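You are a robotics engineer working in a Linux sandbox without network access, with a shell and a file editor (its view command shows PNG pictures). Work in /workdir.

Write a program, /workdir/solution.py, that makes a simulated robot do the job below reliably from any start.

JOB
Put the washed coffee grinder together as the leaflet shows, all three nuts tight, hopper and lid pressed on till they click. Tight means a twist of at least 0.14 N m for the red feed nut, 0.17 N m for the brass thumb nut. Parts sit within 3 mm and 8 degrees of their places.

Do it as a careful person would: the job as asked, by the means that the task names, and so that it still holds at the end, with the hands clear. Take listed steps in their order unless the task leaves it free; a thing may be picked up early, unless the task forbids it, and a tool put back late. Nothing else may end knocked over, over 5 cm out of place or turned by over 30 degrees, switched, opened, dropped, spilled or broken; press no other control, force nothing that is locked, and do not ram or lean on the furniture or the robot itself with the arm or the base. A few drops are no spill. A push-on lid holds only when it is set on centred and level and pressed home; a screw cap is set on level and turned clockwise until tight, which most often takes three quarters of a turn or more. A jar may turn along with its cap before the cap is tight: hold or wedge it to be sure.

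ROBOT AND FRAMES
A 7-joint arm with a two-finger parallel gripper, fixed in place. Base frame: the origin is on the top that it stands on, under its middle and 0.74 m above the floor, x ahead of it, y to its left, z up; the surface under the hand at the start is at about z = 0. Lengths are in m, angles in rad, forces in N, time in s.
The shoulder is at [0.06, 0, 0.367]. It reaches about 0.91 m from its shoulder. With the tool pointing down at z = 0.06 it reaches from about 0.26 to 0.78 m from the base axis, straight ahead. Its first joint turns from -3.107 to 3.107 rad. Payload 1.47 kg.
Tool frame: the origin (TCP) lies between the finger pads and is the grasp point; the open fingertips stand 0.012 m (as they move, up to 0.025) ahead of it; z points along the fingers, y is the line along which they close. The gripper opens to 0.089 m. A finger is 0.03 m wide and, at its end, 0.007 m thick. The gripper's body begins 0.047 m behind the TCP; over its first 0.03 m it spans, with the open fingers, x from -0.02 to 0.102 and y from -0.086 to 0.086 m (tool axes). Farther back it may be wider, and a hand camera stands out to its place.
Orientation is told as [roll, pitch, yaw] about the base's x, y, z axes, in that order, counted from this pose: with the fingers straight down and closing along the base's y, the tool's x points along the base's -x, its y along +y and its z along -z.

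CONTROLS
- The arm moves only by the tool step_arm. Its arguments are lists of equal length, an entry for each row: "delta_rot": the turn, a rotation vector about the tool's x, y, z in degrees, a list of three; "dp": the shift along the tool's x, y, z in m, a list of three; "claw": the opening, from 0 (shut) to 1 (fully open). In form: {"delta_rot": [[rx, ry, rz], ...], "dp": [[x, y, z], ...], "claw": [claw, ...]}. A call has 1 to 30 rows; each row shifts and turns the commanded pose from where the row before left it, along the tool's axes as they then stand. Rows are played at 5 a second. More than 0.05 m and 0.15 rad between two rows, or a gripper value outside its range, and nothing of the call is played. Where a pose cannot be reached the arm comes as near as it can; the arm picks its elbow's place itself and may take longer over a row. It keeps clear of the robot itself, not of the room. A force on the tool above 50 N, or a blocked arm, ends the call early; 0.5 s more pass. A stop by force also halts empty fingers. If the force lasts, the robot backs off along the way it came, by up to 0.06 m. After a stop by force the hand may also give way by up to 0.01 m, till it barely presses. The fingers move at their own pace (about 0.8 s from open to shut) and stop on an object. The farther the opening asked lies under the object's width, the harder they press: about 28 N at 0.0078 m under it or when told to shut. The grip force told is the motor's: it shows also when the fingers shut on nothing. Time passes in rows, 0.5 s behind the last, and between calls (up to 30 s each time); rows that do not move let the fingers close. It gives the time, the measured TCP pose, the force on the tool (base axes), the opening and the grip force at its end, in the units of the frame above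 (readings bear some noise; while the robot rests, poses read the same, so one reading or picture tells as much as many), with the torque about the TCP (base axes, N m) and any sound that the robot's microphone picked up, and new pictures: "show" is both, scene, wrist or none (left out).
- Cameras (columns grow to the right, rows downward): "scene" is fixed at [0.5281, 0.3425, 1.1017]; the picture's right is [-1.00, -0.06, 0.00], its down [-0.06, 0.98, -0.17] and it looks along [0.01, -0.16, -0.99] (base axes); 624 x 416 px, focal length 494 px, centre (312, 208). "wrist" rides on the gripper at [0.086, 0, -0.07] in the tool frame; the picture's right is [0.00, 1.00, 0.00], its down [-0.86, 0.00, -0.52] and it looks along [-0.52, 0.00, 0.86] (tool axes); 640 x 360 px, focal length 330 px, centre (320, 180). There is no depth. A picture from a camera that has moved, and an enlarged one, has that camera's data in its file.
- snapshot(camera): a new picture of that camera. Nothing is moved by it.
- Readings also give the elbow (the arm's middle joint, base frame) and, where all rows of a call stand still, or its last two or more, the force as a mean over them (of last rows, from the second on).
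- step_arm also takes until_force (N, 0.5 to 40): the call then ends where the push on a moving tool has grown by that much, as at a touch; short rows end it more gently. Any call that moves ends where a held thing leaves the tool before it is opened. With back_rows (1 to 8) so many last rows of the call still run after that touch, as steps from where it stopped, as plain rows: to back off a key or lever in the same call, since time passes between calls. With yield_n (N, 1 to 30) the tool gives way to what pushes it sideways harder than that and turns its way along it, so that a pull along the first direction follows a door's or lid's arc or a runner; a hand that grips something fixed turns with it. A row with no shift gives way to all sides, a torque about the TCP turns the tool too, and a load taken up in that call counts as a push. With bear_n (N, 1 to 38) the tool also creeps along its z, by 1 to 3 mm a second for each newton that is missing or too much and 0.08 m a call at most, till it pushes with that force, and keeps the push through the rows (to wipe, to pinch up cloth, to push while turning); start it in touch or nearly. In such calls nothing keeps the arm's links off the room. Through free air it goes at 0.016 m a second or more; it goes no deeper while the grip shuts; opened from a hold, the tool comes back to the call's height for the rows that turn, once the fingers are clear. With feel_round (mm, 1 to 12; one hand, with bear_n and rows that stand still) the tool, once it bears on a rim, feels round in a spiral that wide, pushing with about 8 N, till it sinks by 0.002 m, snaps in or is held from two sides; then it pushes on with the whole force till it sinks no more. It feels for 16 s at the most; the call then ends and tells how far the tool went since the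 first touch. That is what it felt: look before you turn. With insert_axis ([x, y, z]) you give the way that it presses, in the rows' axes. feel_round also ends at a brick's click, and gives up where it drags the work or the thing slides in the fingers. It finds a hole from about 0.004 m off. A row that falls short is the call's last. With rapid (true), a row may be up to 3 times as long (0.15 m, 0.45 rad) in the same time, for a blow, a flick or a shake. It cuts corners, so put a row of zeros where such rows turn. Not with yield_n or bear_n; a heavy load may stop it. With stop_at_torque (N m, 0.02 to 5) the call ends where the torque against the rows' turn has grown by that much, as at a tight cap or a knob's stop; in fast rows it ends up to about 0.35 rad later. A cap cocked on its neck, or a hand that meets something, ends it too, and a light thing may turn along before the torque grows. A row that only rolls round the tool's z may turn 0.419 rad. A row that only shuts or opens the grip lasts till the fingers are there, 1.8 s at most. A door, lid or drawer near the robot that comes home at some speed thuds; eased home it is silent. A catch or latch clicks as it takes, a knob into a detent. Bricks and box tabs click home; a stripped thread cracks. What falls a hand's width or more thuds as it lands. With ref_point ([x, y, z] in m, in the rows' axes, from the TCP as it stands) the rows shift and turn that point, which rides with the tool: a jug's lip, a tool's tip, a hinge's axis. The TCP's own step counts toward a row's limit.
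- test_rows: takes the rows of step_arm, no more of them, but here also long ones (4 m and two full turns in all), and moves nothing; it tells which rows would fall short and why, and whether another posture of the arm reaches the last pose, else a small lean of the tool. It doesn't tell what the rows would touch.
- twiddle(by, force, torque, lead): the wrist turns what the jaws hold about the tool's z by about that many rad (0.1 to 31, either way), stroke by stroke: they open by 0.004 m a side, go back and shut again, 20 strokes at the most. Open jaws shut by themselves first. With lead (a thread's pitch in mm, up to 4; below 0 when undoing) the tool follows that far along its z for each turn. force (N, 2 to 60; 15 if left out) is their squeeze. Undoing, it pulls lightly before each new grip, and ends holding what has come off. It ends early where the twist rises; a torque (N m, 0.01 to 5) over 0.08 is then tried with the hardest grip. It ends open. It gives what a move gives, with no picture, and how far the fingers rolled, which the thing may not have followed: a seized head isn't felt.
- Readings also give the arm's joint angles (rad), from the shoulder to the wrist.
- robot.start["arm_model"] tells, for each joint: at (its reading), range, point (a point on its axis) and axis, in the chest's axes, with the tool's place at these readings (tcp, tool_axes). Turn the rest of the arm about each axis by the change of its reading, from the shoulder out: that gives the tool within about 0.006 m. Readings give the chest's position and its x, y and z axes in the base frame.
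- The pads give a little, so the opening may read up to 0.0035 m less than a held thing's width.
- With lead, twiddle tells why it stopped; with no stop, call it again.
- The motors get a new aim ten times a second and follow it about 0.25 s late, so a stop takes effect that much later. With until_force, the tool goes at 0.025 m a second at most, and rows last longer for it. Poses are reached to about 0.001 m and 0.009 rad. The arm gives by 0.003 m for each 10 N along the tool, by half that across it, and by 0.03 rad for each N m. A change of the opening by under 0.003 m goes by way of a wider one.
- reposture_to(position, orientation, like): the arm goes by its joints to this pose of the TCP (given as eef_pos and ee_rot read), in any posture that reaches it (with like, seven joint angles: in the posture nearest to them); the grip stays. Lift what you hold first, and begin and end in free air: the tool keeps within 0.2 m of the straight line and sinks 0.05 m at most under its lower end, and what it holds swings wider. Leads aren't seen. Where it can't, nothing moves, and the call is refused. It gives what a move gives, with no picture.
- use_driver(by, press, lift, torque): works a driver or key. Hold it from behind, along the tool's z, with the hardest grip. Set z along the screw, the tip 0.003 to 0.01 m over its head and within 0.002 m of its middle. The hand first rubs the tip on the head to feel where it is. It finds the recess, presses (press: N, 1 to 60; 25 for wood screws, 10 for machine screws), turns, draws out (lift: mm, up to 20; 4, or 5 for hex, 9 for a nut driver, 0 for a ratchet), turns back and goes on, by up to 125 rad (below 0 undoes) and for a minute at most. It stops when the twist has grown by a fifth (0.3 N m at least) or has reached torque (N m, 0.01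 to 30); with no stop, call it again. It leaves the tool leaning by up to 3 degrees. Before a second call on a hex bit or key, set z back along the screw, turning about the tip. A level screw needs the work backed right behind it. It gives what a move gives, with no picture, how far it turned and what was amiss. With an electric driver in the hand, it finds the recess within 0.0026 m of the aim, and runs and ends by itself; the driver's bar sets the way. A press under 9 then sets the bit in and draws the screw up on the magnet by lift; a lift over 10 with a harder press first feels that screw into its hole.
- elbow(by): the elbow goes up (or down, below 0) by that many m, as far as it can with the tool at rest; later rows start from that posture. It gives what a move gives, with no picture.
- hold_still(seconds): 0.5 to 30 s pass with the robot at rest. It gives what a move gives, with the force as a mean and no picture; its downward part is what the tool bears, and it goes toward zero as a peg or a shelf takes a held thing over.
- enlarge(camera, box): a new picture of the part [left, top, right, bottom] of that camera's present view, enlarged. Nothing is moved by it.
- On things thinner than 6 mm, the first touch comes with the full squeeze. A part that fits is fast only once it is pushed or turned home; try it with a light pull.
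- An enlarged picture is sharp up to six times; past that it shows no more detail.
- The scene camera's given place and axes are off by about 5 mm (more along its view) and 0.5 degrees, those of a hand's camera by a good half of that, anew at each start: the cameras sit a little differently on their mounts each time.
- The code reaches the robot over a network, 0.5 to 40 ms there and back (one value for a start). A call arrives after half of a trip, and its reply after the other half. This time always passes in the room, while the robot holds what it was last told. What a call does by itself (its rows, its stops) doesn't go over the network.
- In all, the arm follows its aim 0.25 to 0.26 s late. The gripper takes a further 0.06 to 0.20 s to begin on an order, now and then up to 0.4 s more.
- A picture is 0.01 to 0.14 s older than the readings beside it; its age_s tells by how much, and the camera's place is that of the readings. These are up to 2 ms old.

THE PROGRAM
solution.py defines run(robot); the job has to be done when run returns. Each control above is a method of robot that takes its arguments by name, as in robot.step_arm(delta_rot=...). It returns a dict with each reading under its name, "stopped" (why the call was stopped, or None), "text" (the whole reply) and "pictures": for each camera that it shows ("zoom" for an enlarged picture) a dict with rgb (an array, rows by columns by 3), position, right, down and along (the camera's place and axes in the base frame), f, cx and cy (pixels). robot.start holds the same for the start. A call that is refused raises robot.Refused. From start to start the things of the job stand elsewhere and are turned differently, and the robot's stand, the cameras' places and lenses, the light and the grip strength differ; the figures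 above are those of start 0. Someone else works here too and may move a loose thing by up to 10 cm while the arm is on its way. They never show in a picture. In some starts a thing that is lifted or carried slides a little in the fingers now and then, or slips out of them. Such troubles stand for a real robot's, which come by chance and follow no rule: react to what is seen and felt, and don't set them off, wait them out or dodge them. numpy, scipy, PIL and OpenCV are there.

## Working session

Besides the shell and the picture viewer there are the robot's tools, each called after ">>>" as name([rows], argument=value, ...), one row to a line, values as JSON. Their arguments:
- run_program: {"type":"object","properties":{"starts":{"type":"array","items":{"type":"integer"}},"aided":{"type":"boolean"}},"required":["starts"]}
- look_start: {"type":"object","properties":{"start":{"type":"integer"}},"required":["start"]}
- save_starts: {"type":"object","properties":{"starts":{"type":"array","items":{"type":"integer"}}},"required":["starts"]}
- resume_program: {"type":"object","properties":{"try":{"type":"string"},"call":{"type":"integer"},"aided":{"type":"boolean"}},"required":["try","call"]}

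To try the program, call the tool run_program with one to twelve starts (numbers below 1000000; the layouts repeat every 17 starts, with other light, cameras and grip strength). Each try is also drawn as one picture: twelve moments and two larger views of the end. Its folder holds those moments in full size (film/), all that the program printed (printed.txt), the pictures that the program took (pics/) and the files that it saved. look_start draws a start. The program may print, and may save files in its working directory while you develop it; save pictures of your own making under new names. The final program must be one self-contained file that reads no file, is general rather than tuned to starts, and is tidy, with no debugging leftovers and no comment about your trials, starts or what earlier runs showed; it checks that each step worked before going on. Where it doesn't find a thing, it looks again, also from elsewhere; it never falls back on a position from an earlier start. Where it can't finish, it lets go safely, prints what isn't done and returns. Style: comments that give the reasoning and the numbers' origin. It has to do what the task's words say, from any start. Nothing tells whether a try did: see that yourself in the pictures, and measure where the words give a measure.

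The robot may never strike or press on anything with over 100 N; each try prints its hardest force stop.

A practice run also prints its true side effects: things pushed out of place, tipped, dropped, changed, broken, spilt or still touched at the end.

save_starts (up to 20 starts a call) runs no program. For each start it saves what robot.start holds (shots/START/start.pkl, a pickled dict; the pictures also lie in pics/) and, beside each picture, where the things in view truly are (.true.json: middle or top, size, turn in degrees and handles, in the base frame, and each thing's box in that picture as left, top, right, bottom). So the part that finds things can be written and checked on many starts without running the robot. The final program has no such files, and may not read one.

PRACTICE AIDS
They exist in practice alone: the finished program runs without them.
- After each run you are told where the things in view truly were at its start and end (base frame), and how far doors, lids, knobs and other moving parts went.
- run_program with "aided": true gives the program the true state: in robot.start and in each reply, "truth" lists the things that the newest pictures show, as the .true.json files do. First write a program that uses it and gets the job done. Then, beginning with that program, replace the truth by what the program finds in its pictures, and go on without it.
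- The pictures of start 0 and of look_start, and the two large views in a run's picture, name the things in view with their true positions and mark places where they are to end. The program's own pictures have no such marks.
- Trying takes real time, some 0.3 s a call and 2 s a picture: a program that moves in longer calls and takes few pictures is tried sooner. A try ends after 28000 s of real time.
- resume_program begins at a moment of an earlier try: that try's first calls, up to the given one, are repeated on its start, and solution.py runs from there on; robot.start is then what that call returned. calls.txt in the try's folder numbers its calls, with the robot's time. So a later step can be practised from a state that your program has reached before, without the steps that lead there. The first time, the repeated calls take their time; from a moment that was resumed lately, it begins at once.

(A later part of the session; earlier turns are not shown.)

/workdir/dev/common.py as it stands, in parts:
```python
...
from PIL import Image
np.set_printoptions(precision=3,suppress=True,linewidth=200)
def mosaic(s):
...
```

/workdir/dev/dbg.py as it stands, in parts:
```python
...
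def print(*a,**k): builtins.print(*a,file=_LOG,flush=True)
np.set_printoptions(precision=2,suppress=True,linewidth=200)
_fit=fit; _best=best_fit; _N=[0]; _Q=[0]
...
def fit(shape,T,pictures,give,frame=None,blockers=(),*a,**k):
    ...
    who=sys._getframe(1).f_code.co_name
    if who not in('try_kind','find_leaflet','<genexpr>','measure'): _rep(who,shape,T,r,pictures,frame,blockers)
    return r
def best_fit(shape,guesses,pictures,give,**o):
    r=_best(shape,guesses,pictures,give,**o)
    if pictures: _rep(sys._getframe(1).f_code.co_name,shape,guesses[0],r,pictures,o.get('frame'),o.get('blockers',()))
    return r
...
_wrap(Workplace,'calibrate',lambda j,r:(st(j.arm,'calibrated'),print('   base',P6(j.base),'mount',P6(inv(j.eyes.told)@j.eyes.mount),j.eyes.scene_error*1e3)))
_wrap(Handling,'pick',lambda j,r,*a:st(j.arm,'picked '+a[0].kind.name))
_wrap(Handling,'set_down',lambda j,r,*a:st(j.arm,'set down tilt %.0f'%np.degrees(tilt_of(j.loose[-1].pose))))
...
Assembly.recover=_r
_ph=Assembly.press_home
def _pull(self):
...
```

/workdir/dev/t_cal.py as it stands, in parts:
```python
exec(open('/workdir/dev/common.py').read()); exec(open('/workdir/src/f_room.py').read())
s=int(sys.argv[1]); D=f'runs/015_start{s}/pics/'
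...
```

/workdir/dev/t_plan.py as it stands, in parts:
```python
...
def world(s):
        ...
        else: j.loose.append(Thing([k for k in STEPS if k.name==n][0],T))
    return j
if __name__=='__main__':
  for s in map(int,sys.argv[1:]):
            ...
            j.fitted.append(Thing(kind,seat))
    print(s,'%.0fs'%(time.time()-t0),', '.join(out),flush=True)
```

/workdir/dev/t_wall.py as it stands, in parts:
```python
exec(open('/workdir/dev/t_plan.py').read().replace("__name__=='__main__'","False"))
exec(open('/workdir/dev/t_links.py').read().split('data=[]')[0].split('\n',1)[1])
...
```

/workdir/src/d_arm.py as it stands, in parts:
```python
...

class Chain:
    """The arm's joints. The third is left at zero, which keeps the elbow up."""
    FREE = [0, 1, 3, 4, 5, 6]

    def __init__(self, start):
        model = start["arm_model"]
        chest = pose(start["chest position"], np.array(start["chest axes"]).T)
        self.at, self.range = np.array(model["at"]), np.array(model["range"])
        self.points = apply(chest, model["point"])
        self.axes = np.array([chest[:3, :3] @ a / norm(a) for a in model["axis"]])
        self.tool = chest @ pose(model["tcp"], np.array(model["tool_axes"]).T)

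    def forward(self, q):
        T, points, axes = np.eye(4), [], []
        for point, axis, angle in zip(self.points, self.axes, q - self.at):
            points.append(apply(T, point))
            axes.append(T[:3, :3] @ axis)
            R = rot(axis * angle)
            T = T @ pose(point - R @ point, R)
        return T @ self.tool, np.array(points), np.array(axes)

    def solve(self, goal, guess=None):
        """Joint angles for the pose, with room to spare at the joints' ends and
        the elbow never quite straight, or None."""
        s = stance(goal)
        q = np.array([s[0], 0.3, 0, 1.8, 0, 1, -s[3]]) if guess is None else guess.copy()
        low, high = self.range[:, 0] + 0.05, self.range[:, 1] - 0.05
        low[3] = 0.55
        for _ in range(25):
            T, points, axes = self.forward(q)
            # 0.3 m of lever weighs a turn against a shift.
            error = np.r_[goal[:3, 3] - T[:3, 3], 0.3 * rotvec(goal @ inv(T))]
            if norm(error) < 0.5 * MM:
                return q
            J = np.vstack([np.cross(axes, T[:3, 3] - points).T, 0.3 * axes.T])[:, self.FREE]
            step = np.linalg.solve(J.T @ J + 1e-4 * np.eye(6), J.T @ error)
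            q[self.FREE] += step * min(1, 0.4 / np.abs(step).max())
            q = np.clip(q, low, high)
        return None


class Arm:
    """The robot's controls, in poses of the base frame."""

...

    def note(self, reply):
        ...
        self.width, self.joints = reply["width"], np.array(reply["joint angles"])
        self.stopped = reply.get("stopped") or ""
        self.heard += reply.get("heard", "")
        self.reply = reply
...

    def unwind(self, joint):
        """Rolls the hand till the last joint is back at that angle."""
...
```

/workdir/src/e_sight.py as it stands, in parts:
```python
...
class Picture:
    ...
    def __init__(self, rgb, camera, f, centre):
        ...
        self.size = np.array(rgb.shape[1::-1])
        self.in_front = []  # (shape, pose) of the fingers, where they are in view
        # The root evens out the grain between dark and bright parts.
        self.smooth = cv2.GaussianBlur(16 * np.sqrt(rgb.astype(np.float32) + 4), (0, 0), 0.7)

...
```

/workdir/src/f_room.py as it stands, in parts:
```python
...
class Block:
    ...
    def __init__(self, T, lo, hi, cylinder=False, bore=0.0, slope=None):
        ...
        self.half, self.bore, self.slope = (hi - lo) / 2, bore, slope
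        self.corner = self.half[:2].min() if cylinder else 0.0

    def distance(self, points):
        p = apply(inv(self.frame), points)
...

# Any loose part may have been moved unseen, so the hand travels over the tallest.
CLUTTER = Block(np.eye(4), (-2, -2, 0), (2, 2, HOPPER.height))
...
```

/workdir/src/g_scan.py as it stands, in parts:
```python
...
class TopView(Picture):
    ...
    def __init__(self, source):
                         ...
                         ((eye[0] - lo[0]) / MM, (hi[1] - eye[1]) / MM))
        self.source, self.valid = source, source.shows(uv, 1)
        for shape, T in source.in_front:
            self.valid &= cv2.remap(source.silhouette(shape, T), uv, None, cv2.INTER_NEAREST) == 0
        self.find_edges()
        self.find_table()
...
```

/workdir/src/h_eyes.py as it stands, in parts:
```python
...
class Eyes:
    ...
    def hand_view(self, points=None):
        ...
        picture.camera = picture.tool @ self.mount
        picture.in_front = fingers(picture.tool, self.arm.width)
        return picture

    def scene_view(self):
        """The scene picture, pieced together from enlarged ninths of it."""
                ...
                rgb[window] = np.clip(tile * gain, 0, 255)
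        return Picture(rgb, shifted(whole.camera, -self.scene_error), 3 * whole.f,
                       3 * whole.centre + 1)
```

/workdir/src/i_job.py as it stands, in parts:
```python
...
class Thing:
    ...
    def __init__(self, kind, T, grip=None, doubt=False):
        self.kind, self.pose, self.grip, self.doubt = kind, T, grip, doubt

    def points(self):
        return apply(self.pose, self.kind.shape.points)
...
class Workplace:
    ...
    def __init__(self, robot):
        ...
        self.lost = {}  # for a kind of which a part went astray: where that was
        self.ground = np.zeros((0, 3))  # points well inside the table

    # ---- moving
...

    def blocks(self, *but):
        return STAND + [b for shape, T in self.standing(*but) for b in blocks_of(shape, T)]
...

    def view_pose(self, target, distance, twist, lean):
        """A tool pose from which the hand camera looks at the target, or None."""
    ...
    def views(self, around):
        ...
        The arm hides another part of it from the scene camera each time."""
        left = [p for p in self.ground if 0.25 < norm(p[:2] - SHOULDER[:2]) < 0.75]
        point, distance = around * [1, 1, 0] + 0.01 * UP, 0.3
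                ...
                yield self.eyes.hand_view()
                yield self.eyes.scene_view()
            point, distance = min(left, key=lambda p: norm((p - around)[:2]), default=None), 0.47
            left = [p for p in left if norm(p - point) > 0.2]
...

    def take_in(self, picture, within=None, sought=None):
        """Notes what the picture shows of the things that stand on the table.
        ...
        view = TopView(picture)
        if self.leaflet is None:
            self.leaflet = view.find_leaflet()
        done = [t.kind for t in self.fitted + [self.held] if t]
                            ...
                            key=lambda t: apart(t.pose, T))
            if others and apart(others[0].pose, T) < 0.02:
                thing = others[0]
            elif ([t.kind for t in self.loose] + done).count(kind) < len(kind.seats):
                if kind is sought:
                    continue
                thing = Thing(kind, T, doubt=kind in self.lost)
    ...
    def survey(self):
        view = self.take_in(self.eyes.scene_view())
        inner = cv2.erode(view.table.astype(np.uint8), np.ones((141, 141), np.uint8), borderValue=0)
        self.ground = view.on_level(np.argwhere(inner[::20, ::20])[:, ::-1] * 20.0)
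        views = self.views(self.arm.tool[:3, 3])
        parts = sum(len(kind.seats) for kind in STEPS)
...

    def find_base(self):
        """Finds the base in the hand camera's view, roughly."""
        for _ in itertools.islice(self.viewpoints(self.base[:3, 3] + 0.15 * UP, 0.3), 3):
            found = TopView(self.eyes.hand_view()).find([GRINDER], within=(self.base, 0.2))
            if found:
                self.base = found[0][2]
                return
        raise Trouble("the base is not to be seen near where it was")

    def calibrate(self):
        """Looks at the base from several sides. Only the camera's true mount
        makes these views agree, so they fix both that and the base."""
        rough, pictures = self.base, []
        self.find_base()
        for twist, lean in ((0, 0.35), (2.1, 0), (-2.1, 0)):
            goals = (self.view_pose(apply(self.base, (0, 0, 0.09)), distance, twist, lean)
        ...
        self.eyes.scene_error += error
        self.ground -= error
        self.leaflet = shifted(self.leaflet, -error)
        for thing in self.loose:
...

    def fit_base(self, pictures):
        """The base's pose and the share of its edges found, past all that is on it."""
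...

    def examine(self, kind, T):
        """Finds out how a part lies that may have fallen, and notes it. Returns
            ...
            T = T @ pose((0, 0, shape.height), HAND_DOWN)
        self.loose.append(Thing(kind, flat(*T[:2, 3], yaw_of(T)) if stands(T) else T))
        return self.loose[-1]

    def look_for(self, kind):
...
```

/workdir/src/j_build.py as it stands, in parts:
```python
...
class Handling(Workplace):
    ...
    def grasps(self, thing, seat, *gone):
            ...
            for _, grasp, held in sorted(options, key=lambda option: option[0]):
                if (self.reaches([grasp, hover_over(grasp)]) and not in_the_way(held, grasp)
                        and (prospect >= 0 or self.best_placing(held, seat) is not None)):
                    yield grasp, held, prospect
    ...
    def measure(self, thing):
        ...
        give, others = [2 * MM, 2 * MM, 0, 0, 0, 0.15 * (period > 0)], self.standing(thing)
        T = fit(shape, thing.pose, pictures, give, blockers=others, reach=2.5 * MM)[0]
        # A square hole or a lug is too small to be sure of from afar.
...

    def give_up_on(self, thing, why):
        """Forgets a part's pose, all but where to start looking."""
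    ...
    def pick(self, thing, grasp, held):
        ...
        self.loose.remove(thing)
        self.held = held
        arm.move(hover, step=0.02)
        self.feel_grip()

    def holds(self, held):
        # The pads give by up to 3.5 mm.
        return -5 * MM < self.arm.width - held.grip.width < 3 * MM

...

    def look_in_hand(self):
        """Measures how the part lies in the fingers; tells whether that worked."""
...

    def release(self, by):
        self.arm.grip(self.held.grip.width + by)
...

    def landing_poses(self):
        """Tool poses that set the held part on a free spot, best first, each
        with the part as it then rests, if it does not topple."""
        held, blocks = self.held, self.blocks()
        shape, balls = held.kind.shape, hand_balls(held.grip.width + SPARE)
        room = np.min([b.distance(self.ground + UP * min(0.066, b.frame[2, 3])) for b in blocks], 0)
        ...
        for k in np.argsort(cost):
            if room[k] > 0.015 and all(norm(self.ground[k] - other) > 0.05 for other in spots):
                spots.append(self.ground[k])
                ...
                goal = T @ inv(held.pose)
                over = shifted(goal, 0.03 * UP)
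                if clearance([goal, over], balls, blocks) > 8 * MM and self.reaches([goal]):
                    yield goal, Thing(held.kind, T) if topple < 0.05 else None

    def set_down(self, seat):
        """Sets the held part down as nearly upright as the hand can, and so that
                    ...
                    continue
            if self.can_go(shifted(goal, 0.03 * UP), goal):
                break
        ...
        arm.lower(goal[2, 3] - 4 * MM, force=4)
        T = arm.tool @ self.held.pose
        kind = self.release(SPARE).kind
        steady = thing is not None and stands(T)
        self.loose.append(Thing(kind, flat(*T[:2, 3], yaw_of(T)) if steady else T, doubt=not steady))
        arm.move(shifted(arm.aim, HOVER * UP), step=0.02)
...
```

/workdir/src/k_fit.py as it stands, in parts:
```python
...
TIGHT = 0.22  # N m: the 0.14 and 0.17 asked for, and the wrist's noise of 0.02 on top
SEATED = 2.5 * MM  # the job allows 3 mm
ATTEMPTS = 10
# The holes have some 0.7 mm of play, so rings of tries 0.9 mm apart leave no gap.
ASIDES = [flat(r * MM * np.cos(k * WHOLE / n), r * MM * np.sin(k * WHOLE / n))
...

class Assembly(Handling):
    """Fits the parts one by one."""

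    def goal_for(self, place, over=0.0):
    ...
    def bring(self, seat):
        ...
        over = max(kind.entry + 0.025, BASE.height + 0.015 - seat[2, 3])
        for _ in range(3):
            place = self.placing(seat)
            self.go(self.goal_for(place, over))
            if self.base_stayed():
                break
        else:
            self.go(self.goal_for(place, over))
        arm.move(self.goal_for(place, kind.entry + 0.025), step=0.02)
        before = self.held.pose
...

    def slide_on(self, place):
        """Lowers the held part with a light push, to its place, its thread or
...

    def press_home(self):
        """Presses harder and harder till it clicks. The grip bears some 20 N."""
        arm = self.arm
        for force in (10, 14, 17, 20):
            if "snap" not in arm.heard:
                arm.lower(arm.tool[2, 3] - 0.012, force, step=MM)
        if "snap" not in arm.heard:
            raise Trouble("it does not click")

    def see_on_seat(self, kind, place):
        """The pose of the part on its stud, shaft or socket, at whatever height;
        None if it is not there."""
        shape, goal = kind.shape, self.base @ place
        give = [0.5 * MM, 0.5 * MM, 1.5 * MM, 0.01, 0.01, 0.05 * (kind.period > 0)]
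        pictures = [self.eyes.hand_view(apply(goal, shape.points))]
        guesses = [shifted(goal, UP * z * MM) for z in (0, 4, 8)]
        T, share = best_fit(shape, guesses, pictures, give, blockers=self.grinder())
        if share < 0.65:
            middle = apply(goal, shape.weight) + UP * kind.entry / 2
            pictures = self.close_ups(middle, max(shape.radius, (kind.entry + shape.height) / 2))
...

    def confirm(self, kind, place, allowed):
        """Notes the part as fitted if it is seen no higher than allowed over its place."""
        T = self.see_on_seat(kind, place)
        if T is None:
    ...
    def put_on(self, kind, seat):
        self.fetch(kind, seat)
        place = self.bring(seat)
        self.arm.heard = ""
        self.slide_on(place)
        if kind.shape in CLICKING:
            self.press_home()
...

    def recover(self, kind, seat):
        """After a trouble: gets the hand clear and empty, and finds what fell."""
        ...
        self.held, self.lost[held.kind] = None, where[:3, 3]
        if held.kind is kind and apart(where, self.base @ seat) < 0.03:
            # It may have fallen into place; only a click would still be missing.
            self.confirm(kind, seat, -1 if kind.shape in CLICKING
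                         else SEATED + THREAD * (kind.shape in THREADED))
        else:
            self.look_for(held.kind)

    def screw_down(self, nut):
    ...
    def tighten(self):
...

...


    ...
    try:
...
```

```bash
cd /workdir && export OMP_NUM_THREADS=1 && cp -r src /tmp/src_old && python3 - <<'E'
import re
def sub(f,a,b,n=1):
    s=open(f).read(); assert s.count(a)==n,(f,a,s.count(a)); open(f,'w').write(s.replace(a,b))
def between(f,a,b,new):
    s=open(f).read(); i=s.index(a); j=s.index(b,i) if b else len(s); open(f,'w').write(s[:i]+new+s[j:])

# ---------------- arm
between('src/d_arm.py','class Chain:','class Arm:','''class Chain:
    """The arm's joints, and its links as balls."""
    # For the links after joints 2 to 6: x, y, z and radius in mm, in the base
    # frame with all joints at zero, from the arm's outline in scene pictures.
    LINKS = [[(60, 65, 470, 48), (60, 0, 550, 48)],
             [(112, 25, 660, 48), (60, 0, 600, 46)],
             [(112, -70, 660, 52), (50, -65, 690, 48), (40, -62, 735, 46), (35, 0, 810, 44)],
             [(35, 0, 850, 42), (35, -55, 910, 35), (35, -62, 1002, 36)],
             [(35, 15, 1002, 54), (-41, 0, 990, 45), (-41, 0, 1060, 42)]]

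    def __init__(self, start):
        model = start["arm_model"]
        chest = pose(start["chest position"], np.array(start["chest axes"]).T)
        self.at, self.range = np.array(model["at"]), np.array(model["range"])
        self.points = apply(chest, model["point"])
        self.axes = np.array([chest[:3, :3] @ a / norm(a) for a in model["axis"]])
        self.tool = chest @ pose(model["tcp"], np.array(model["tool_axes"]).T)
        self.links = [np.c_[apply(inv(T), link[:, :3]), link[:, 3]] for T, link in zip(
            self.frames(np.zeros(7))[1:], (np.array(link) * MM for link in self.LINKS))]

    def frames(self, q):
        """How each link has moved since the model was given."""
        frames = [np.eye(4)]
        for point, axis, angle in zip(self.points, self.axes, q - self.at):
            R = rot(axis * angle)
            frames.append(frames[-1] @ pose(point - R @ point, R))
        return np.array(frames[1:])

    def balls(self, q):
        return np.vstack([np.c_[apply(T, link[:, :3]), link[:, 3]]
                          for T, link in zip(self.frames(q)[1:], self.links)])

    def solve(self, goal, q, swings):
        """Joint angles for the pose, by the smallest steps from q, or None. The
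        joints' ends are spared, and the elbow is never quite straight."""
        low, high = self.range[:, 0] + 0.05, self.range[:, 1] - 0.05
        low[3] = 0.55
        for _ in range(25):
            frames = self.frames(q)
            T, turns = frames[-1] @ self.tool, frames[:, :3, :3]
            # 0.3 m of lever weighs a turn against a shift.
            error = np.r_[goal[:3, 3] - T[:3, 3], 0.3 * rotvec(goal @ inv(T))]
            if norm(error) < 0.5 * MM:
                return q
            axes = (turns @ self.axes[..., None])[..., 0]
            points = (turns @ self.points[..., None])[..., 0] + frames[:, :3, 3]
            J = np.vstack([np.cross(axes, T[:3, 3] - points).T, 0.3 * axes.T])
            J[:, 2] *= swings
            step = np.linalg.solve(J.T @ J + 1e-4 * np.eye(7), J.T @ error)
            q = np.clip(q + step * min(1, 0.4 / np.abs(step).max()), low, high)
        return None

    def posture(self, goal, swing=0.0):
        """Elbow-up joint angles for the pose, with the third joint at swing."""
        bearing, _, _, twist = stance(goal)[:4]
        return self.solve(goal, np.array([bearing - swing, 0.3, swing, 1.8, 0, 1, -twist]), False)

    def follow(self, path, q, swings):
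        """The joint angles along the poses, or None. With the third joint free
        to swing, they are within 0.03 rad of those that the robot will take."""
        postures = []
        for T in path:
            if q is None or (q := self.solve(T, q, swings)) is None:
                return None
            postures.append(q)
        return postures


''')
sub('src/d_arm.py','''        self.stopped = reply.get("stopped") or ""
''','''        self.force = np.array(reply.get("mean force", reply["force"]))
        self.torque = np.array(reply["wrist_torque"])
        self.stopped = reply.get("stopped") or ""
''')
sub('src/d_arm.py','''    def unwind(self, joint):''','''    def reposture(self, goal, joints):
        angles = Rotation.from_matrix(goal[:3, :3] @ ZERO_TURN).as_euler("xyz")
        self.special("reposture_to", position=goal[:3, 3].tolist(), orientation=angles.tolist(),
                     like=joints.tolist())

    def swing_elbow(self, swing):
        """Turns the third joint to that angle with the hand in its place. The
        joints move straight there, so steps of 0.35 rad keep it within 6 mm."""
        here, now = self.aim, self.joints[2]
        for angle in np.linspace(now, swing, int(abs(swing - now) / 0.35) + 2)[1:]:
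            joints = self.chain.solve(here, np.r_[self.joints[:2], angle, self.joints[3:]], False)
            if joints is not None:
                self.reposture(here, joints)

    def unwind(self, joint):''')

# ---------------- pictures: the robot's own body is masked
sub('src/e_sight.py','''        self.in_front = []  # (shape, pose) of the fingers, where they are in view
''','''        self.in_front = []  # (shape, pose) of the fingers, where they are in view
        self.hidden = np.zeros(rgb.shape[:2], np.uint8)  # where the robot itself shows
''')
sub('src/g_scan.py','''        self.source, self.valid = source, source.shows(uv, 1)
        for shape, T in source.in_front:
            self.valid &= cv2.remap(source.silhouette(shape, T), uv, None, cv2.INTER_NEAREST) == 0
''','''        self.source = source
        self.valid = source.shows(uv, 1) & (cv2.remap(source.hidden, uv, None, 0) == 0)
''')
sub('src/h_eyes.py','''        picture.in_front = fingers(picture.tool, self.arm.width)
''','''        picture.in_front = fingers(picture.tool, self.arm.width)
        for shape, T in picture.in_front:
            picture.hidden |= picture.silhouette(shape, T)
''')
between('src/h_eyes.py','        return Picture(rgb, shifted(whole',None,'''        picture = Picture(rgb, shifted(whole.camera, -self.scene_error), 3 * whole.f,
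                          3 * whole.centre + 1)
        self.mask_arm(picture)
        return picture

    def mask_arm(self, picture):
        """The white arm could pass for the leaflet, and the fingers for a part."""
        arm, own = self.arm, hand_balls(self.arm.width)
        links = arm.chain.balls(arm.joints)
        between = np.linspace(links[:-1], links[1:], 5).reshape(-1, 4)
        balls = np.vstack([between, np.c_[apply(arm.tool, own[:, :3]), own[:, 3]]])
        depths = apply(inv(picture.camera), balls[:, :3])[:, 2]
        for (u, v), radius, depth in zip(picture.pixels(balls[:, :3]), balls[:, 3], depths):
            if depth > 0.1:
                size = picture.f * (radius + 6 * MM) / depth
                cv2.circle(picture.hidden, (int(u), int(v)), int(size), 1, -1)

''')

# ---------------- workplace
f='src/i_job.py'
sub(f,'''        self.ground = np.zeros((0, 3))  # points well inside the table
''','''        self.table = np.zeros((0, 3))  # the corners of as much of it as has been seen
        self.lengthwise = 0.0  # the heading of its longest side
''')
between(f,'    def blocks(self, *but):','    def view_pose','''    def walls(self):
        """The table stands against a wall, behind the leaflet. Till that has
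        been found, there may be one on either long side."""
        if self.leaflet is None:
            yaws, inside = self.lengthwise + np.array([0, HALF]), self.table
        else:
            yaws = [yaw_of(self.leaflet) + wrap(self.lengthwise - yaw_of(self.leaflet), QUARTER)]
            inside = np.vstack([self.table, apply(self.leaflet, LEAFLET.points)])
        backs = [(W, apply(inv(W), inside)[:, 1].max()) for W in (flat(0, 0, yaw) for yaw in yaws)]
        # The robot's stand takes up 0.2 m in any case.
        return [Block(W, (-3, max(back, 0.2), -1), (3, 3, 2)) for W, back in backs]

    def ground(self):
        """Points 20 mm apart that lie 70 mm or more inside the table."""
        outline = self.table[:, :2].astype(np.float32)
        xs, ys = (np.arange(lo, hi, 0.02) for lo, hi in zip(outline.min(0), outline.max(0)))
        return np.array([(x, y, 0) for x in xs for y in ys
                         if cv2.pointPolygonTest(outline, (float(x), float(y)), True) > 0.07])

    def obstacles(self, *but):
        return self.walls() + [b for shape, T in self.standing(*but) for b in blocks_of(shape, T)]

    def blocks(self, *but):
        return STAND + self.obstacles(*but)

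    def arm_room(self, postures):
        """The least gap between the arm's links and the room."""
        balls = np.vstack([self.arm.chain.balls(q) for q in postures])
        return min((block.distance(balls[:, :3]) - balls[:, 3]).min()
                   for block in self.obstacles() + [TABLE] if block.top > 0.05 or block is TABLE)

    def reaches(self, path, spare=1.0):
        """Whether the arm can follow the poses, with its links 20 mm clear and
        its elbow 0.1 rad short of its end. The way to a pose that has been
        chosen so makes do with less to spare."""
        chain = self.arm.chain
        postures = chain.follow(path, chain.posture(path[0]), swings=False)
        return (postures is not None and max(q[3] for q in postures) < chain.range[3, 1] - 0.1 * spare
                and max(abs(stance(T)[3]) for T in path) < MAX_TWIST + 0.3
                and self.arm_room(postures) > 0.02 * spare)

    def route(self, goal):
        """Up, round and down, no higher than it takes to pass 20 mm clear.
        Close to the shoulder the arm cannot lift straight, so up may be outward too."""
        start, near = self.arm.aim, self.obstacles()
        balls = hand_balls(max(self.arm.width, self.arm.opening * (self.held is None)))
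        if self.held:
            balls = np.vstack([balls, self.held.balls()])
        blocks = near + [CLUTTER]
        if self.base is not None:
            # The base may have been moved by 0.1 m too; its studs are cleared by 8 mm.
            blocks.append(Block(self.base, (-0.17, -0.11, 0), (0.17, 0.11, BASE.height - 0.012)))
        # Closer than 10 mm to the stand only where the way begins or ends as close.
        least = min(clearance([start, goal], balls, STAND) - 2 * MM, 0.01)
        lowest = HIGH if self.leaflet is None else min(start[2, 3], goal[2, 3])
        heights = np.r_[np.arange(lowest, HIGH, 0.015), HIGH]
        for outward, z in itertools.product((0, 0.03, 0.07), heights):
            up, over = (at_height(T, max(z, T[2, 3])) for T in (start, goal))
            up = from_stance(stance(up) + [0, outward, 0, 0, 0, 0])
            rise, across = straight(start, up, 0.02 if outward else ROW_SHIFT), arc(up, over)
            if (clearance([up] + across, balls, blocks) > 0.02
                    and clearance(across, balls, STAND) > least
                    and (not outward or clearance(rise, balls, near) > 8 * MM)):
                # Rows that stand still keep the lagging arm from cutting corners.
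                path = rise + [up] + across + [over] + straight(over, goal)
                if self.reaches(path, spare=0.4):
                    return path
        return None

    def can_go(self, goal, *then):
        route = self.route(goal)
        return route is not None and self.arm.can_play(route + list(then))

    def mind_elbow(self, path):
        """The robot shares each turn between its first and third joints, so the
        elbow drifts aside. It is set back where the drift would pass 0.5 rad,
        or swung to where it stays 40 mm clear."""
        arm, chain = self.arm, self.arm.chain

        def cost(q):
            postures = chain.follow(path, q, swings=True)
            if postures is None:
                return 1.0
            return max(0.04 - self.arm_room(postures), 0) + 0.02 * abs(postures[-1][2])

        as_it_is = cost(arm.joints) - 0.01
        if as_it_is > 0:
            least, swing = min((cost(chain.posture(arm.aim, swing)) + 0.005 * abs(swing), swing)
                               for swing in np.arange(-0.75, 0.8, 0.25))
            if least < as_it_is + 0.005:
                arm.swing_elbow(swing)

    def go(self, goal):
        arm = self.arm
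        if close(arm.aim, goal, 0.012, 0.1):
            path = straight(arm.aim, goal)
        elif path := self.route(goal):
            self.mind_elbow(path)
            path = straight(arm.aim, path[0]) + path[1:]
        else:
            raise Trouble("there is no clear way for the hand")
        if not arm.play(path):
            raise Trouble("the hand did not get there: %s" % (arm.stopped or "it fell short"))
        if not close(arm.aim, arm.tool, 1.5 * MM, 0.012):
            arm.aim = arm.tool  # touches shift the robot's own aim a little; follow it

    def unfold(self):
        """Brings the arm into its elbow-up posture, high over the table."""
        arm = self.arm
        arm.move(at_height(arm.aim, max(HIGH, arm.aim[2, 3])))
        goal = from_stance([stance(arm.aim)[0], 0.31, HIGH, 0, 0, 0])
        arm.reposture(goal, arm.chain.posture(goal))

''')
sub(f,"left = [p for p in self.ground if","left = [p for p in self.ground() if")
sub(f,"                yield self.eyes.scene_view()\n","                yield self.eyes.scene_view()\n")
between(f,'    def take_in(self','        if self.leaflet is None:\n            self.leaflet','''    def note_table(self, view):
        """Widens the table's outline by what a scene picture shows of it."""
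        hull = cv2.convexHull(cv2.findNonZero(view.table.astype(np.uint8)))
        corners = view.on_level(cv2.approxPolyDP(hull, 3, True)[:, 0].astype(float))
        if not len(self.table):
            # Sides along the picture's border are not the table's.
            sides = [b - a for a, b in zip(corners, np.roll(corners, 1, 0))
                     if view.source.shows(view.source.pixels((a + b) / 2), 15)]
            self.lengthwise = np.arctan2(*max(sides, key=norm)[1::-1])
        corners = np.vstack([self.table, corners])
        self.table = corners[cv2.convexHull(corners[:, :2].astype(np.float32), returnPoints=False)[:, 0]]

    def take_in(self, picture, within=None, sought=None):
        """Notes what the picture shows of the things that stand on the table.
        New ones of the sought kind are left to the caller."""
        view = TopView(picture)
        if not picture.in_front:
            self.note_table(view)
''')
sub(f,'''            if others and apart(others[0].pose, T) < 0.02:
                thing = others[0]
''','''            if others and apart(others[0].pose, T) < 0.02:
                thing = others[0]
                if thing.measured and apart(thing.pose, T) < 0.01:
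                    T = thing.pose
''')
sub(f,'''        self.kind, self.pose, self.grip, self.doubt = kind, T, grip, doubt
''','''        self.kind, self.pose, self.grip, self.doubt = kind, T, grip, doubt
        self.measured = False  # from close by
''')
sub(f,'''        view = self.take_in(self.eyes.scene_view())
        inner = cv2.erode(view.table.astype(np.uint8), np.ones((141, 141), np.uint8), borderValue=0)
        self.ground = view.on_level(np.argwhere(inner[::20, ::20])[:, ::-1] * 20.0)
''','''        self.take_in(self.eyes.scene_view())
''')
sub(f,"        self.ground -= error\n","        self.table -= error\n")
between(f,'    def find_base(self):','    def calibrate','''    def find_base(self):
        """Finds the base in the hand camera's view, roughly, whatever is on it."""
        for _ in itertools.islice(self.viewpoints(self.base[:3, 3] + 0.15 * UP, 0.3), 4):
            picture = self.eyes.hand_view()
            view = TopView(picture)
            guesses = [view.try_kind(GRINDER, np.eye(4), u, v)[1] for u, v, radius in view.spots()
                       if radius > 35 and apart(pose(view.on_level((u, v))), self.base) < 0.22]
            T, share = max((self.fit_base([picture], T, 5 * MM) for T in guesses + [self.base]),
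                           key=lambda result: result[1])
            if share > 0.5:
                self.base = T
                return
        raise Trouble("the base is not to be seen near where it was")

''')
between(f,'    def fit_base(self, pictures):','    def examine','''    def fit_base(self, pictures, guess, reach=3 * MM):
        """The base's pose and the share of its edges found, past all that is on it."""
        for picture in pictures if self.held else []:
            picture.in_front[2:] = [(self.held.kind.shape, picture.tool @ self.held.pose)]
        return fit(BASE, guess, pictures, [reach, reach, 0, 0, 0, 10 * reach], reach=reach,
                   blockers=[(t.kind.shape, guess @ t.pose) for t in self.fitted])[:2]

    def base_stayed(self):
        """Checks the base from where the hand is. With much of it hidden, that
        is good to 1.3 mm and 0.025 rad only."""
        T, share = self.fit_base([self.eyes.hand_view()], self.base)
        slack = np.interp(share, (0.6, 0.85), (2.0, 1.0))
        return share > 0.45 and close(T, self.base, slack * MM, slack * 0.016)

    def measure_base(self):
        """Measures the base anew from three sides, after a search if need be."""
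        for search in (False, True):
            if search:
                self.find_base()
            pictures = self.close_ups(self.base[:3, 3] + 0.145 * UP, 0.08, 3)
            T, share = self.fit_base(pictures, self.base)
            if share > 0.5:
                self.base = self.fit_base(pictures, T, 1.5 * MM)[0]
                return
        raise Trouble("the base cannot be measured")

''')
sub(f,'''        self.loose.append(Thing(kind, flat(*T[:2, 3], yaw_of(T)) if stands(T) else T))
        return self.loose[-1]
''','''        thing = Thing(kind, flat(*T[:2, 3], yaw_of(T)) if stands(T) and T[2, 3] < 0.01 else T)
        thing.measured = True
        self.loose.append(thing)
        return thing
''')
sub('src/f_room.py','''        self.corner = self.half[:2].min() if cylinder else 0.0
''','''        self.corner = self.half[:2].min() if cylinder else 0.0
        self.top = self.frame[2, 3] + np.abs(T[2, :3]) @ self.half
''')
sub('src/f_room.py','''# Any loose part may''','''TABLE = Block(np.eye(4), (-2, -2, -1), (2, 2, 0))
# Any loose part may''')

# ---------------- handling
f='src/j_build.py'
sub(f,'''                if (self.reaches([grasp, hover_over(grasp)]) and not in_the_way(held, grasp)
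''','''                way = straight(grasp, hover_over(grasp)) + [shifted(hover_over(grasp), 0.04 * UP)]
                if (self.reaches([grasp] + way) and not in_the_way(held, grasp)
''')
between(f,'        T = fit(shape, thing.pose, pictures, give, blockers=others','    def give_up_on','''        guesses = [thing.pose]
        if shape is CHUTE:  # from afar it looks much the same turned about
            guesses += [thing.pose @ flat(0, y * MM, HALF) for y in (-7, -2, 3, 8)]
        T = best_fit(shape, guesses, pictures, give, blockers=others, reach=2.5 * MM)[0]
        # A square hole or a lug is too small to be sure of from afar.
        turns = np.arange(0, period, 0.2) if shape in (SWEEPER, CONE, RING_BURR) else [0]
        thing.pose, share = best_fit(shape, [T @ flat(0, 0, turn) for turn in turns], pictures,
                                     give, blockers=others, reach=MM)
        thing.measured = share > SURE
        return thing.measured

''')
sub(f,'''        self.held = held
        arm.move(hover, step=0.02)
''','''        self.held = held
        if thing.on_table():
            # While it still stands there, its height is known: a picture does the rest.
            T, share = self.fit_in_hand(self.see_in_hand(), [np.eye(4)], 0.7 * MM, 0.1 * MM, 0.005)
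            held.pose = T if share > SURE else held.pose
        arm.move(hover, step=0.02)
''')
between(f,'    def look_in_hand(self):','    def release','''    def see_in_hand(self):
        picture = self.eyes.hand_view(apply(self.arm.tool, self.held.points()))
        self.feel_grip()
        return picture

    def fit_in_hand(self, picture, slides, level, down, swing):
        """The held part's pose in the tool, and the share of its edges found.
        The slides to start from and the gives are about the middle of the pads:
        level along them, straight down, and turning between them."""
        held, tool = self.held, picture.tool
        pads = tool @ pose((0, 0, tip_reach(held.grip.width) - 7 * MM), rot([0, -stance(tool)[5], 0]))
        guesses = [pads @ S @ inv(pads) @ tool @ held.pose for S in slides]
        give = [level, 0.3 * MM, down, 0.005, swing, 0.05 * (held.kind.period > 0)]
        T, _ = best_fit(held.kind.shape, guesses, [picture], give, frame=pads)
        T, share, _ = fit(held.kind.shape, T, [picture], give, pads, reach=MM)
        return inv(tool) @ T, share

    def look_in_hand(self):
        """Measures how the part lies in the fingers; tells whether that worked."""
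        picture = self.see_in_hand()
        T, share = self.fit_in_hand(picture, [np.eye(4)], 0.5 * MM, 0.2 * MM, 0.005)
        if share < 0.65 or not close(T, self.held.pose, 0.6 * MM, 0.03):
            # It has slid or swung. The camera looks 31 degrees aslant and can hardly
            # tell a slide down from one along the pads, but down is the likelier.
            slides = [pose((x * MM, 0, z * MM), rot([0, swing, 0])) for x, z, swing in
                      itertools.product((0, -3, 3), (2, 0, 4.5, 7), (0, -0.15, 0.15))]
            slid, more = self.fit_in_hand(picture, slides, MM, 2.5 * MM, 0.05)
            if more > share - 0.02:
                T, share = slid, more
        if share > 0.5:
            self.held.pose = T
        return share > 0.5

''')
sub(f,'''        held, blocks = self.held, self.blocks()
        shape, balls''','''        held, blocks, ground = self.held, self.blocks(), self.ground()
        shape, balls''')
s=open(f).read(); i=s.index('def landing_poses'); j=s.index('def set_down'); s=s[:i]+s[i:j].replace('self.ground ','ground ').replace('self.ground[','ground[')+s[j:]; open(f,'w').write(s)
sub(f,'''                over = shifted(goal, 0.03 * UP)
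                if clearance([goal, over], balls, blocks) > 8 * MM and self.reaches([goal]):
''','''                way = [shifted(goal, z * UP) for z in np.linspace(0, HOVER, 4)]
                if clearance(way, balls, blocks) > 8 * MM and self.reaches(way):
''')
between(f,'            if self.can_go(shifted(goal, 0.03 * UP), goal):','        T = arm.tool @ self.held.pose\n','''            if self.can_go(shifted(goal, HOVER * UP), goal):
                break
        else:
            raise Trouble("there is no free spot to set it on")
        self.go(shifted(goal, HOVER * UP))
        self.feel_grip()
        self.put_down(goal[2, 3], steady=thing is not None)

    def put_down(self, z, steady):
        """Lowers the hand till the part touches, at about that height, and lets go."""
        arm = self.arm
        arm.lower(z - 4 * MM, force=4, step=4 * MM)
''')
sub(f,'''        steady = thing is not None and stands(T)
''','''        steady = steady and stands(T) and abs(T[2, 3]) < 5 * MM
''')

# ---------------- fitting
f='src/k_fit.py'
between(f,'# The holes have some','\n\nclass Assembly','''# Radii and angles of a spiral with 0.6 mm between its steps and between its
# turns, which is less than the holes' play, out to 2.6 mm.
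SPIRAL = [(0.6 * MM * np.sqrt(k / np.pi), 2 * np.sqrt(k * np.pi)) for k in range(1, 60)]
GIVE = 0.15 * MM  # by which the arm yields sideways to each newton
''')
between(f,'        for _ in range(3):\n            place = self.placing(seat)','        arm.move(self.goal_for(place, kind.entry + 0.025), step','''        place = self.placing(seat)
        self.go(self.goal_for(place, over))
        if not self.base_stayed():
            self.measure_base()
            place = self.placing(seat)
            self.go(self.goal_for(place, over))
''')
between(f,'    def slide_on(self, place):','    def see_on_seat','''    def feel_for_hole(self):
        """Rubs the held part round in a spiral till it sinks; tells whether it did.
        The spiral gives way to side pushes of over 3 N, as 5 N shift the base."""
        arm, part = self.arm, self.arm.tool @ self.held.pose
        middle = pose(part[:3, 3] + (arm.aim - arm.tool)[:3, 3] - 2 * MM * UP)  # 2 mm: some 5 N
        grip = inv(middle) @ shifted(arm.aim, -2 * MM * UP)
        arm.play([middle @ grip] * 3)
        level = arm.tool[2, 3]
        for radius, angle in SPIRAL:
            # A part that is not round also rocks, by as much at 70 mm from its axis.
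            rock = radius / 0.07 * np.sin(1.7 * angle) * (self.held.kind.period > 0)
            arm.play([middle @ flat(radius * np.cos(angle), radius * np.sin(angle), rock) @ grip] * 3)
            push, twist = arm.force * [1, 1, 0], arm.torque[2]
            if arm.tool[2, 3] < level - 0.7 * MM:
                arm.move(shifted(arm.aim, GIVE * push))
                return True
            middle = shifted(middle, 1.5 * GIVE * push * max(1 - 3 / max(norm(push), 1e-6), 0))
            middle = middle @ flat(0, 0, 0.05 * (twist - np.clip(twist, -0.15, 0.15)))
        arm.move(at_height(middle @ grip, level))
        return False

    def slide_on(self, place):
        """Lowers the held part with a light push, to its place, its thread or its
        catch. The studs have a shoulder to stick on, besides their ends. Tells
        whether it went on freely."""
        arm, shape = self.arm, self.held.kind.shape
        goal = self.goal_for(place, THREAD * (shape in THREADED))[2, 3]
        for attempt in range(8):
            arm.lower(goal - 4 * MM, force=6)
            self.feel_grip()
            short = arm.tool[2, 3] - goal
            if short < (4 * MM if shape in CLICKING else 1.5 * MM):
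                return attempt == 0
            if not self.feel_for_hole():
                break
        # Up to 7 mm may be a slide in the fingers; the picture afterwards tells.
        if short > 7 * MM:
            raise Trouble("it sticks %.0f mm short of its place" % (short / MM))
        return False

    def press(self, forces):
        """Presses harder and harder till it clicks."""
        arm = self.arm
        for force in forces:
            if "snap" not in arm.heard:
                arm.lower(arm.tool[2, 3] - 0.012, force, step=MM)
        if "snap" not in arm.heard:
            raise Trouble("it does not click")

    def press_lid(self):
        """Presses the lid's knob with shut fingers, so that the lid is free to
        snap down; held fast, it would pull the hopper up to it instead."""
        arm, lid = self.arm, self.fitted[-1]
        touch = hand(apply(self.base @ lid.pose, (0, 0, LID.height + tip_reach(0))),
                     stance(self.base)[0])
        over = shifted(touch, 0.025 * UP)
        arm.grip(0)
        self.go(over)
        arm.settle(over)
        arm.heard = ""
        try:
            arm.lower(touch[2, 3] - 4 * MM, force=5)
            self.press((10, 15, 20, 28, 36))
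        finally:
            arm.move(over, step=0.01)

''')
between(f,'        self.slide_on(place)\n        if kind.shape in CLICKING','    def recover','''        freely = self.slide_on(place)
        if kind.shape is HOPPER:
            self.press((10, 14, 17, 20))  # the grip bears some 20 N
        self.release(LOOSE)
        self.rise_over(kind, place)
        self.confirm(kind, place)
        if not freely:
            self.measure_base()

''')
between(f,'    def confirm(self','        T = self.see_on_seat','''    def confirm(self, kind, place):
        """Notes the part as fitted if it is seen on its seat, its thread or its catch."""
        allowed = SEATED + THREAD * (kind.shape in THREADED) + 2 * MM * (kind.shape is LID)
''')
sub(f,"SEATED = 2.5 * MM  # the job allows 3 mm","SEATED = 2 * MM  # the job allows 3 mm, and a picture tells a height to about 1 mm")
between(f,"        if held.kind is kind and apart(where, self.base @ seat) < 0.03:","        else:\n            self.look_for(held.kind)",'''        if held.kind is kind and apart(where, self.base @ seat) < 0.03:
            self.confirm(kind, seat)  # it may have fallen into place
''')
sub(f,"self.confirm(nut.kind, seat, SEATED + THREAD)","self.confirm(nut.kind, seat)")
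sub(f,'''                    self.tighten()
''','''                    self.tighten()
                if kind.shape is LID:
                    self.press_lid()
''')
E
cat > /tmp/t.py <<'E'
exec(open('/workdir/dev/common.py').read())
C=Chain(pickle.load(open('/workdir/shots/8/start.pkl','rb')))
b=C.balls(np.array([0.201, -0.492, -1.499, 2.85, -0.49, 0.436, -1.292])); print((b[:,:3]@flat(0,0,np.radians(135))[:3,1]+b[:,3]).round(3))
E
python3 /tmp/t.py; dev/build.sh src/*.py
```

```text
[0.01  0.078 0.128 0.095 0.206 0.227 0.218 0.154 0.142 0.174 0.16  0.104 0.116 0.094]
2132 solution.py
```

```bash
cd /workdir && export OMP_NUM_THREADS=1 && cat > dev/ed.py <<'E'
def sub(f,a,b,n=1):
    s=open(f).read(); assert s.count(a)==n,(f,a,s.count(a)); open(f,'w').write(s.replace(a,b))
def between(f,a,b,new):
    s=open(f).read(); i=s.index(a); j=s.index(b,i) if b else len(s); open(f,'w').write(s[:i]+new+s[j:])
E
python3 - <<'E'
exec(open('/workdir/dev/ed.py').read())
f='src/k_fit.py'
between(f,'    def press(self, forces):','    def see_on_seat','''    def press_home(self):
        """Presses the hopper's rim or the lid's knob with the fingertips, harder
        and harder till it clicks. Let go, the part is free to snap down."""
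        arm, part = self.arm, self.fitted[-1]
        opening = 46 * MM * (part.kind.shape is HOPPER)  # the tips are 7 mm thick
        top = part.kind.shape.height + tip_reach(opening)
        touch = hand(apply(self.base @ part.pose, (0, 0, top)), stance(self.base)[0])
        over = shifted(touch, 0.025 * UP)
        arm.grip(opening)
        self.go(over)
        arm.settle(over)
        for force in (5, 10, 15, 20, 28, 36):
            if "snap" not in arm.heard:
                arm.lower(touch[2, 3] - 0.015, force, step=MM)
        arm.move(over, step=0.01)
        if "snap" not in arm.heard:
            raise Trouble("it does not click")

''')
sub(f,'''        if kind.shape is HOPPER:
            self.press((10, 14, 17, 20))  # the grip bears some 20 N
''','')
sub(f,"2 * MM * (kind.shape is LID)","3 * MM * (kind.shape in CLICKING)")
sub(f,'''                if kind.shape is LID:
                    self.press_lid()
''','''                if kind.shape in CLICKING and "snap" not in self.arm.heard:
                    self.press_home()
''')
sub(f,'''        self.fetch(kind, seat)
        place = self.bring(seat)
        self.arm.heard = ""
''','''        self.fetch(kind, seat)
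        self.arm.heard = ""
        place = self.bring(seat)
''')
between(f,'    def leave(self):','\n\ndef run','''    def leave(self):
        """Lets go of anything held and takes the hand well clear."""
        try:
            if self.held:
                self.recover(self.held.kind, self.held.kind.seats[0])
        finally:
            if self.held:
                self.put_down(0, steady=False)  # on whatever is under it
            self.go(from_stance([stance(self.arm.aim)[0], 0.31, HIGH, 0, 0, 0]))
''')
f='dev/dbg.py'
between(f,'_ph=Assembly.press_home',None,'''_wrap(Assembly,'press_home',lambda j,r,*a:st(j.arm,'pressed'))
_wrap(Workplace,'measure_base',lambda j,r,*a:print('   base now',P6(j.base)))
_wrap(Arm,'swing_elbow',lambda a,r,s:print('   swung to %.2f: %.2f room %.0f'%(s,a.joints[2],1e3*JOB[0].arm_room([a.joints])),'err',(a.tool-_AIM[0])[:3,3]*1e3))
_se=Arm.swing_elbow; _AIM=[0]
def _s(a,s): _AIM[0]=a.aim; return _se(a,s)
Arm.swing_elbow=_s
_wrap(Workplace,'calibrate',lambda j,r:print('   wall',[(round(np.degrees(yaw_of(b.frame)),1),round(b.distance(np.zeros((1,3)))[0],3)) for b in j.walls()],'leaflet',P6(j.leaflet)))
_ffh=Assembly.feel_for_hole
def _f(self):
    a=self.arm; tr=[]; pl=a.play
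    def play(*k,**o):
        r=pl(*k,**o); T=inv(self.base)@a.tool@self.held.pose; tr.append('(%.1f,%.1f,%.1f|%.0f,%.0f,%.0f|%.2f)'%(*T[:3,3]*1e3,*(self.base[:3,:3].T@a.force),a.torque[2])); return r
    a.play=play
    try: r=_ffh(self)
    finally: del a.play
    print('   spiral',r,len(tr),' '.join(tr)); return r
Assembly.feel_for_hole=_f
_MIN=[1.0]; _n2=Arm.note
def note2(self,r):
    _n2(self,r)
    if JOB and JOB[0].leaflet is not None and len(JOB[0].table):
        room=JOB[0].arm_room([self.joints])
        if room<min(_MIN[0]-.003,.03): _MIN[0]=room; print('   ARM ROOM %.0f'%(room*1e3),'#%d'%NCALL[0],self.joints)
Arm.note=note2
''')
sub(f,"    if who not in('try_kind','find_leaflet','<genexpr>','measure'): _rep","    if who not in('try_kind','find_leaflet','<genexpr>','measure','fit_mount'): _rep")
sub(f,"    if pictures: _rep(sys","    if pictures and sys._getframe(1).f_code.co_name!='fit_in_hand': _rep(sys")
sub(f,"_wrap(Handling,'pick'","_lih=Handling.look_in_hand\ndef _l(self):\n    b=self.held.pose; r=_lih(self); print('   in hand',r,'moved',P6(pose((self.held.pose-b)[:3,3],(self.held.pose@inv(b))[:3,:3]))); return r\nHandling.look_in_hand=_l\n_wrap(Handling,'pick'")
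f='dev/t_plan.py'
sub(f,"    return j\n","""    P=mosaic(s)[0] if s in STARTS else Picture.of(r.start['pictures']['scene'])
    j.eyes.mask_arm(P); V=TopView(P); j.note_table(V); j.V=V
    if j.leaflet is None: j.leaflet=V.find_leaflet()
    return j
""")
sub(f,"    print(s,'%.0fs'","    print(s,[(round(np.degrees(yaw_of(b.frame)),1),round(b.distance(np.zeros((1,3)))[0],3)) for b in j.walls()],'%.0fs'")
E
sed -i 's/^np.set_printoptions(precision=3,suppress=True,linewidth=200)/np.set_printoptions(precision=3,suppress=True,linewidth=200,legacy="1.25")/' dev/common.py; sed -i 's/^np.set_printoptions(precision=2,suppress=True,linewidth=200)/np.set_printoptions(precision=2,suppress=True,linewidth=200,legacy="1.25")/' dev/dbg.py
(python3 dev/t_plan.py 0 1 2 3 4 5 6 7 8 > /tmp/p1 2>&1 & python3 dev/t_plan.py 9 10 11 12 13 14 15 16 >/tmp/p2 2>&1; wait); cat /tmp/p1 /tmp/p2
```

```text
0 [(-179.8, 0.327)] 17s RELAY chute(r0.35 lean 0.0 tw -1.1), burr(r0.78 lean 0.4 tw 0.1), nut(r0.20 lean -0.2 tw 0.1), nut(r0.15 lean -0.3 tw 0.1)
1 [(134.9, 0.354)] 12s RELAY chute(r0.15 lean -0.6 tw -1.4), burr(r0.78 lean 0.4 tw 0.1)
2 [(135.7, 0.278)] 16s burr(r0.74 lean 0.2 tw 0.0), plate(r0.78 lean 0.4 tw -0.1), lid(r0.22 lean -0.2 tw -0.6)
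3 [(180.0, 0.273)] 20s nut(r0.79 lean 0.4 tw -0.0), burr(r0.82 lean 0.6 tw -0.1), nut(r0.24 lean -0.1 tw 0.7)
4 [(134.6, 0.22)] 10s RELAY chute(r0.27 lean 0.0 tw 0.3), sleeve(r0.13 lean -0.5 tw 0.7)
5 [(135.2, 0.27)] 18s RELAY chute(r0.27 lean 0.0 tw 1.4), sweeper(r0.73 lean 0.1 tw -0.0), nut(r0.81 lean 0.5 tw -0.0), burr(r0.77 lean 0.3 tw -0.1), nut(r0.20 lean -0.2 tw -0.7)
6 [(-90.0, 0.418)] 16s chute(r0.46 lean 0.5 tw 0.6), burr(r0.52 lean -0.5 tw 0.6), nut(r0.80 lean 0.4 tw -0.1), carrier(r0.77 lean 0.3 tw -0.1), plate(r0.76 lean 0.3 tw -0.1), nut(r0.40 lean -0.4 tw -2.3), nut(r0.20 lean -0.2 tw -0.1)
7 [(134.7, 0.411)] 16s chute(r0.22 lean -0.2 tw -1.3), burr(r0.77 lean 0.3 tw 0.0), sleeve(r0.23 lean -0.1 tw 0.0), sleeve(r0.18 lean -0.2 tw 0.0), burr(r0.82 lean 0.5 tw -0.1)
8 [(135.1, 0.223)] 14s RELAY chute(r0.28 lean 0.0 tw -0.2), sleeve(r0.19 lean -0.2 tw 0.1), burr(r0.80 lean 0.5 tw 0.0)
9 [(135.0, 0.227)] 12s burr(r0.77 lean 0.3 tw 0.1), ring(r0.21 lean -0.2 tw -0.1)
10 [(135.2, 0.343)] 28s RELAY chute(r0.21 lean -0.2 tw -1.0), nut(r0.76 lean 0.3 tw 0.0), RELAY burr(r0.83 lean 0.7 tw 0.0), nut(r0.19 lean -0.2 tw 0.7), lid(r0.21 lean -0.1 tw -0.1)
11 [(135.5, 0.291)] 25s chute(r0.15 lean -0.5 tw 0.5), RELAY sweeper(r0.83 lean 0.7 tw 0.1), carrier(r0.79 lean 0.6 tw -0.7), burr(r0.72 lean 0.1 tw 0.0)
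12 [(134.3, 0.291)] 24s FAIL brass thumb nut(r0.23), ring(r0.14 lean -0.5 tw 1.0), lid(r0.20 lean -0.2 tw -0.9)
13 [(134.9, 0.288)] 18s nut(r0.83 lean 0.6 tw -0.0), burr(r0.83 lean 0.6 tw -0.1), hopper(r0.19 lean -0.2 tw -0.1)
14 [(134.8, 0.348)] 16s sweeper(r0.74 lean 0.2 tw -0.1), nut(r0.80 lean 0.5 tw 0.1), hopper(r0.18 lean -0.3 tw -0.6), lid(r0.22 lean -0.1 tw -0.0)
15 [(135.4, 0.291)] 15s RELAY chute(r0.37 lean 0.0 tw 0.7), burr(r0.75 lean 0.2 tw -0.0), burr(r0.77 lean 0.3 tw -0.1), nut(r0.21 lean -0.2 tw -0.3), lid(r0.15 lean -0.3 tw 0.1)
16 [(179.8, 0.33)] 14s chute(r0.34 lean 0.4 tw -0.8), sleeve(r0.74 lean 0.2 tw -0.1), burr(r0.82 lean 0.6 tw -0.1), lid(r0.17 lean -0.3 tw -0.2)
```

```bash
cd /workdir && export OMP_NUM_THREADS=1 && cat > /tmp/t.py <<'E'
exec(open('/workdir/dev/t_plan.py').read().replace("__name__=='__main__'","False"))
j=world(6); print(j.leaflet[:3,3],np.degrees(yaw_of(j.leaflet)), [t for t in json.load(open('/workdir/shots/6/pics/000_wrist.true.json'))['things'] if t['name']=='leaflet'])
V=j.V; im=draw(V,[(LEAFLET,j.leaflet)]); im[~V.valid]//=2; im[V.covered,0]=200
j=world(12); kind=STEPS[8]; t=[t for t in j.loose if t.kind is kind]; t=min(t,key=lambda t:apart(t.pose,j.base)); print(t.pose[:3,3],j.base[:3,3],[(o.kind.name,round(apart(o.pose,t.pose),3)) for o in j.loose if apart(o.pose,t.pose)<.12])
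V=j.V; im2=draw(V,[(LEAFLET,j.leaflet),(BASE,j.base)]); im2[~V.valid]//=2
tile([im,im2],2,size=1600)
for stage in (0,8):
  j=world(12); t=min([t for t in j.loose if t.kind is kind],key=lambda t:apart(t.pose,j.base))
  for k in STEPS[:stage]:
    for seat in k.seats:
        j.loose.remove([o for o in j.loose if o.kind is k][0]); j.fitted.append(Thing(k,seat))
  blocks=j.blocks(t)
  for lean in np.arange(-.7,.75,.1):
    row=''
    for way in ANY_WAY:
        g,h=grasp_on(t,kind.grips[0],way,lean)
        w=[g]+straight(g,hover_over(g))+[shifted(hover_over(g),.04*UP)]
        row+='t' if abs(stance(g)[3])>MAX_TWIST else 'r' if room_for(g,h,blocks)<=3*MM else 'k' if not j.reaches(w,.4) else 'K' if not j.reaches(w) else 'p' if j.best_placing(h,kind.seats[0]) is None else '#'
    print(stage,'%4.1f'%lean,row)
E
python3 /tmp/t.py
```

```text
[-0.131 -0.661 -0.   ] -107.89517564767745 []
[ 0.285 -0.038  0.   ] [ 0.376 -0.12   0.   ] [('brass thumb nut', 0.0), ('bean hopper', 0.077)]
0 -0.7 rrrrrrrrrrrrttttttrrrrrr
0 -0.6 rrrrrrrrrrrrttttttrrrrrr
0 -0.5 rrrrrrrrrrrrttttttrrrrrr
0 -0.4 rrrrrrrrrrrrttttttrrrrrr
0 -0.3 rrrrrrrrrrkrttttttrrrrrr
0 -0.2 rrrrrrrrrrkrttttttrrrrrr
0 -0.1 rrrrrrrrrrrkttttttrrrrrr
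0 -0.0 rrrrrrrrrrrrttttttrrrrKr
0  0.1 rrrrrrrrrrrrttttttrrrrrk
0  0.2 rrrrrrrrrrrrttttttrrrrkr
0  0.3 rrrrrrrrrrrrttttttrrrrkr
0  0.4 rrrrrrrrrrrrttttttrrrkrr
0  0.5 rrrrrrrrrrrrttttttrrrkrr
0  0.6 rrrrrrrrrrrrttttttrrrrrr
0  0.7 rrrrrrrrrrrrttttttrrrrrr
8 -0.7 rrrrrrrrrrrrttttttrrrrrr
8 -0.6 rrrrrrrrrrrrttttttrrrrrr
8 -0.5 rrrrrrrrrrrrttttttrrrrrr
8 -0.4 rrrrrrrrrrrrttttttrrrrrr
8 -0.3 rrrrrrrrrrkrttttttrrrrrr
8 -0.2 rrrrrrrrrrkrttttttrrrrrr
8 -0.1 rrrrrrrrrrrrttttttrrrrrr
8 -0.0 rrrrrrrrrrrrttttttrrrrKr
8  0.1 rrrrrrrrrrrrttttttrrrrrr
8  0.2 rrrrrrrrrrrrttttttrrrrkr
8  0.3 rrrrrrrrrrrrttttttrrrrkr
8  0.4 rrrrrrrrrrrrttttttrrrkrr
8  0.5 rrrrrrrrrrrrttttttrrrkrr
8  0.6 rrrrrrrrrrrrttttttrrrrrr
8  0.7 rrrrrrrrrrrrttttttrrrrrr
```

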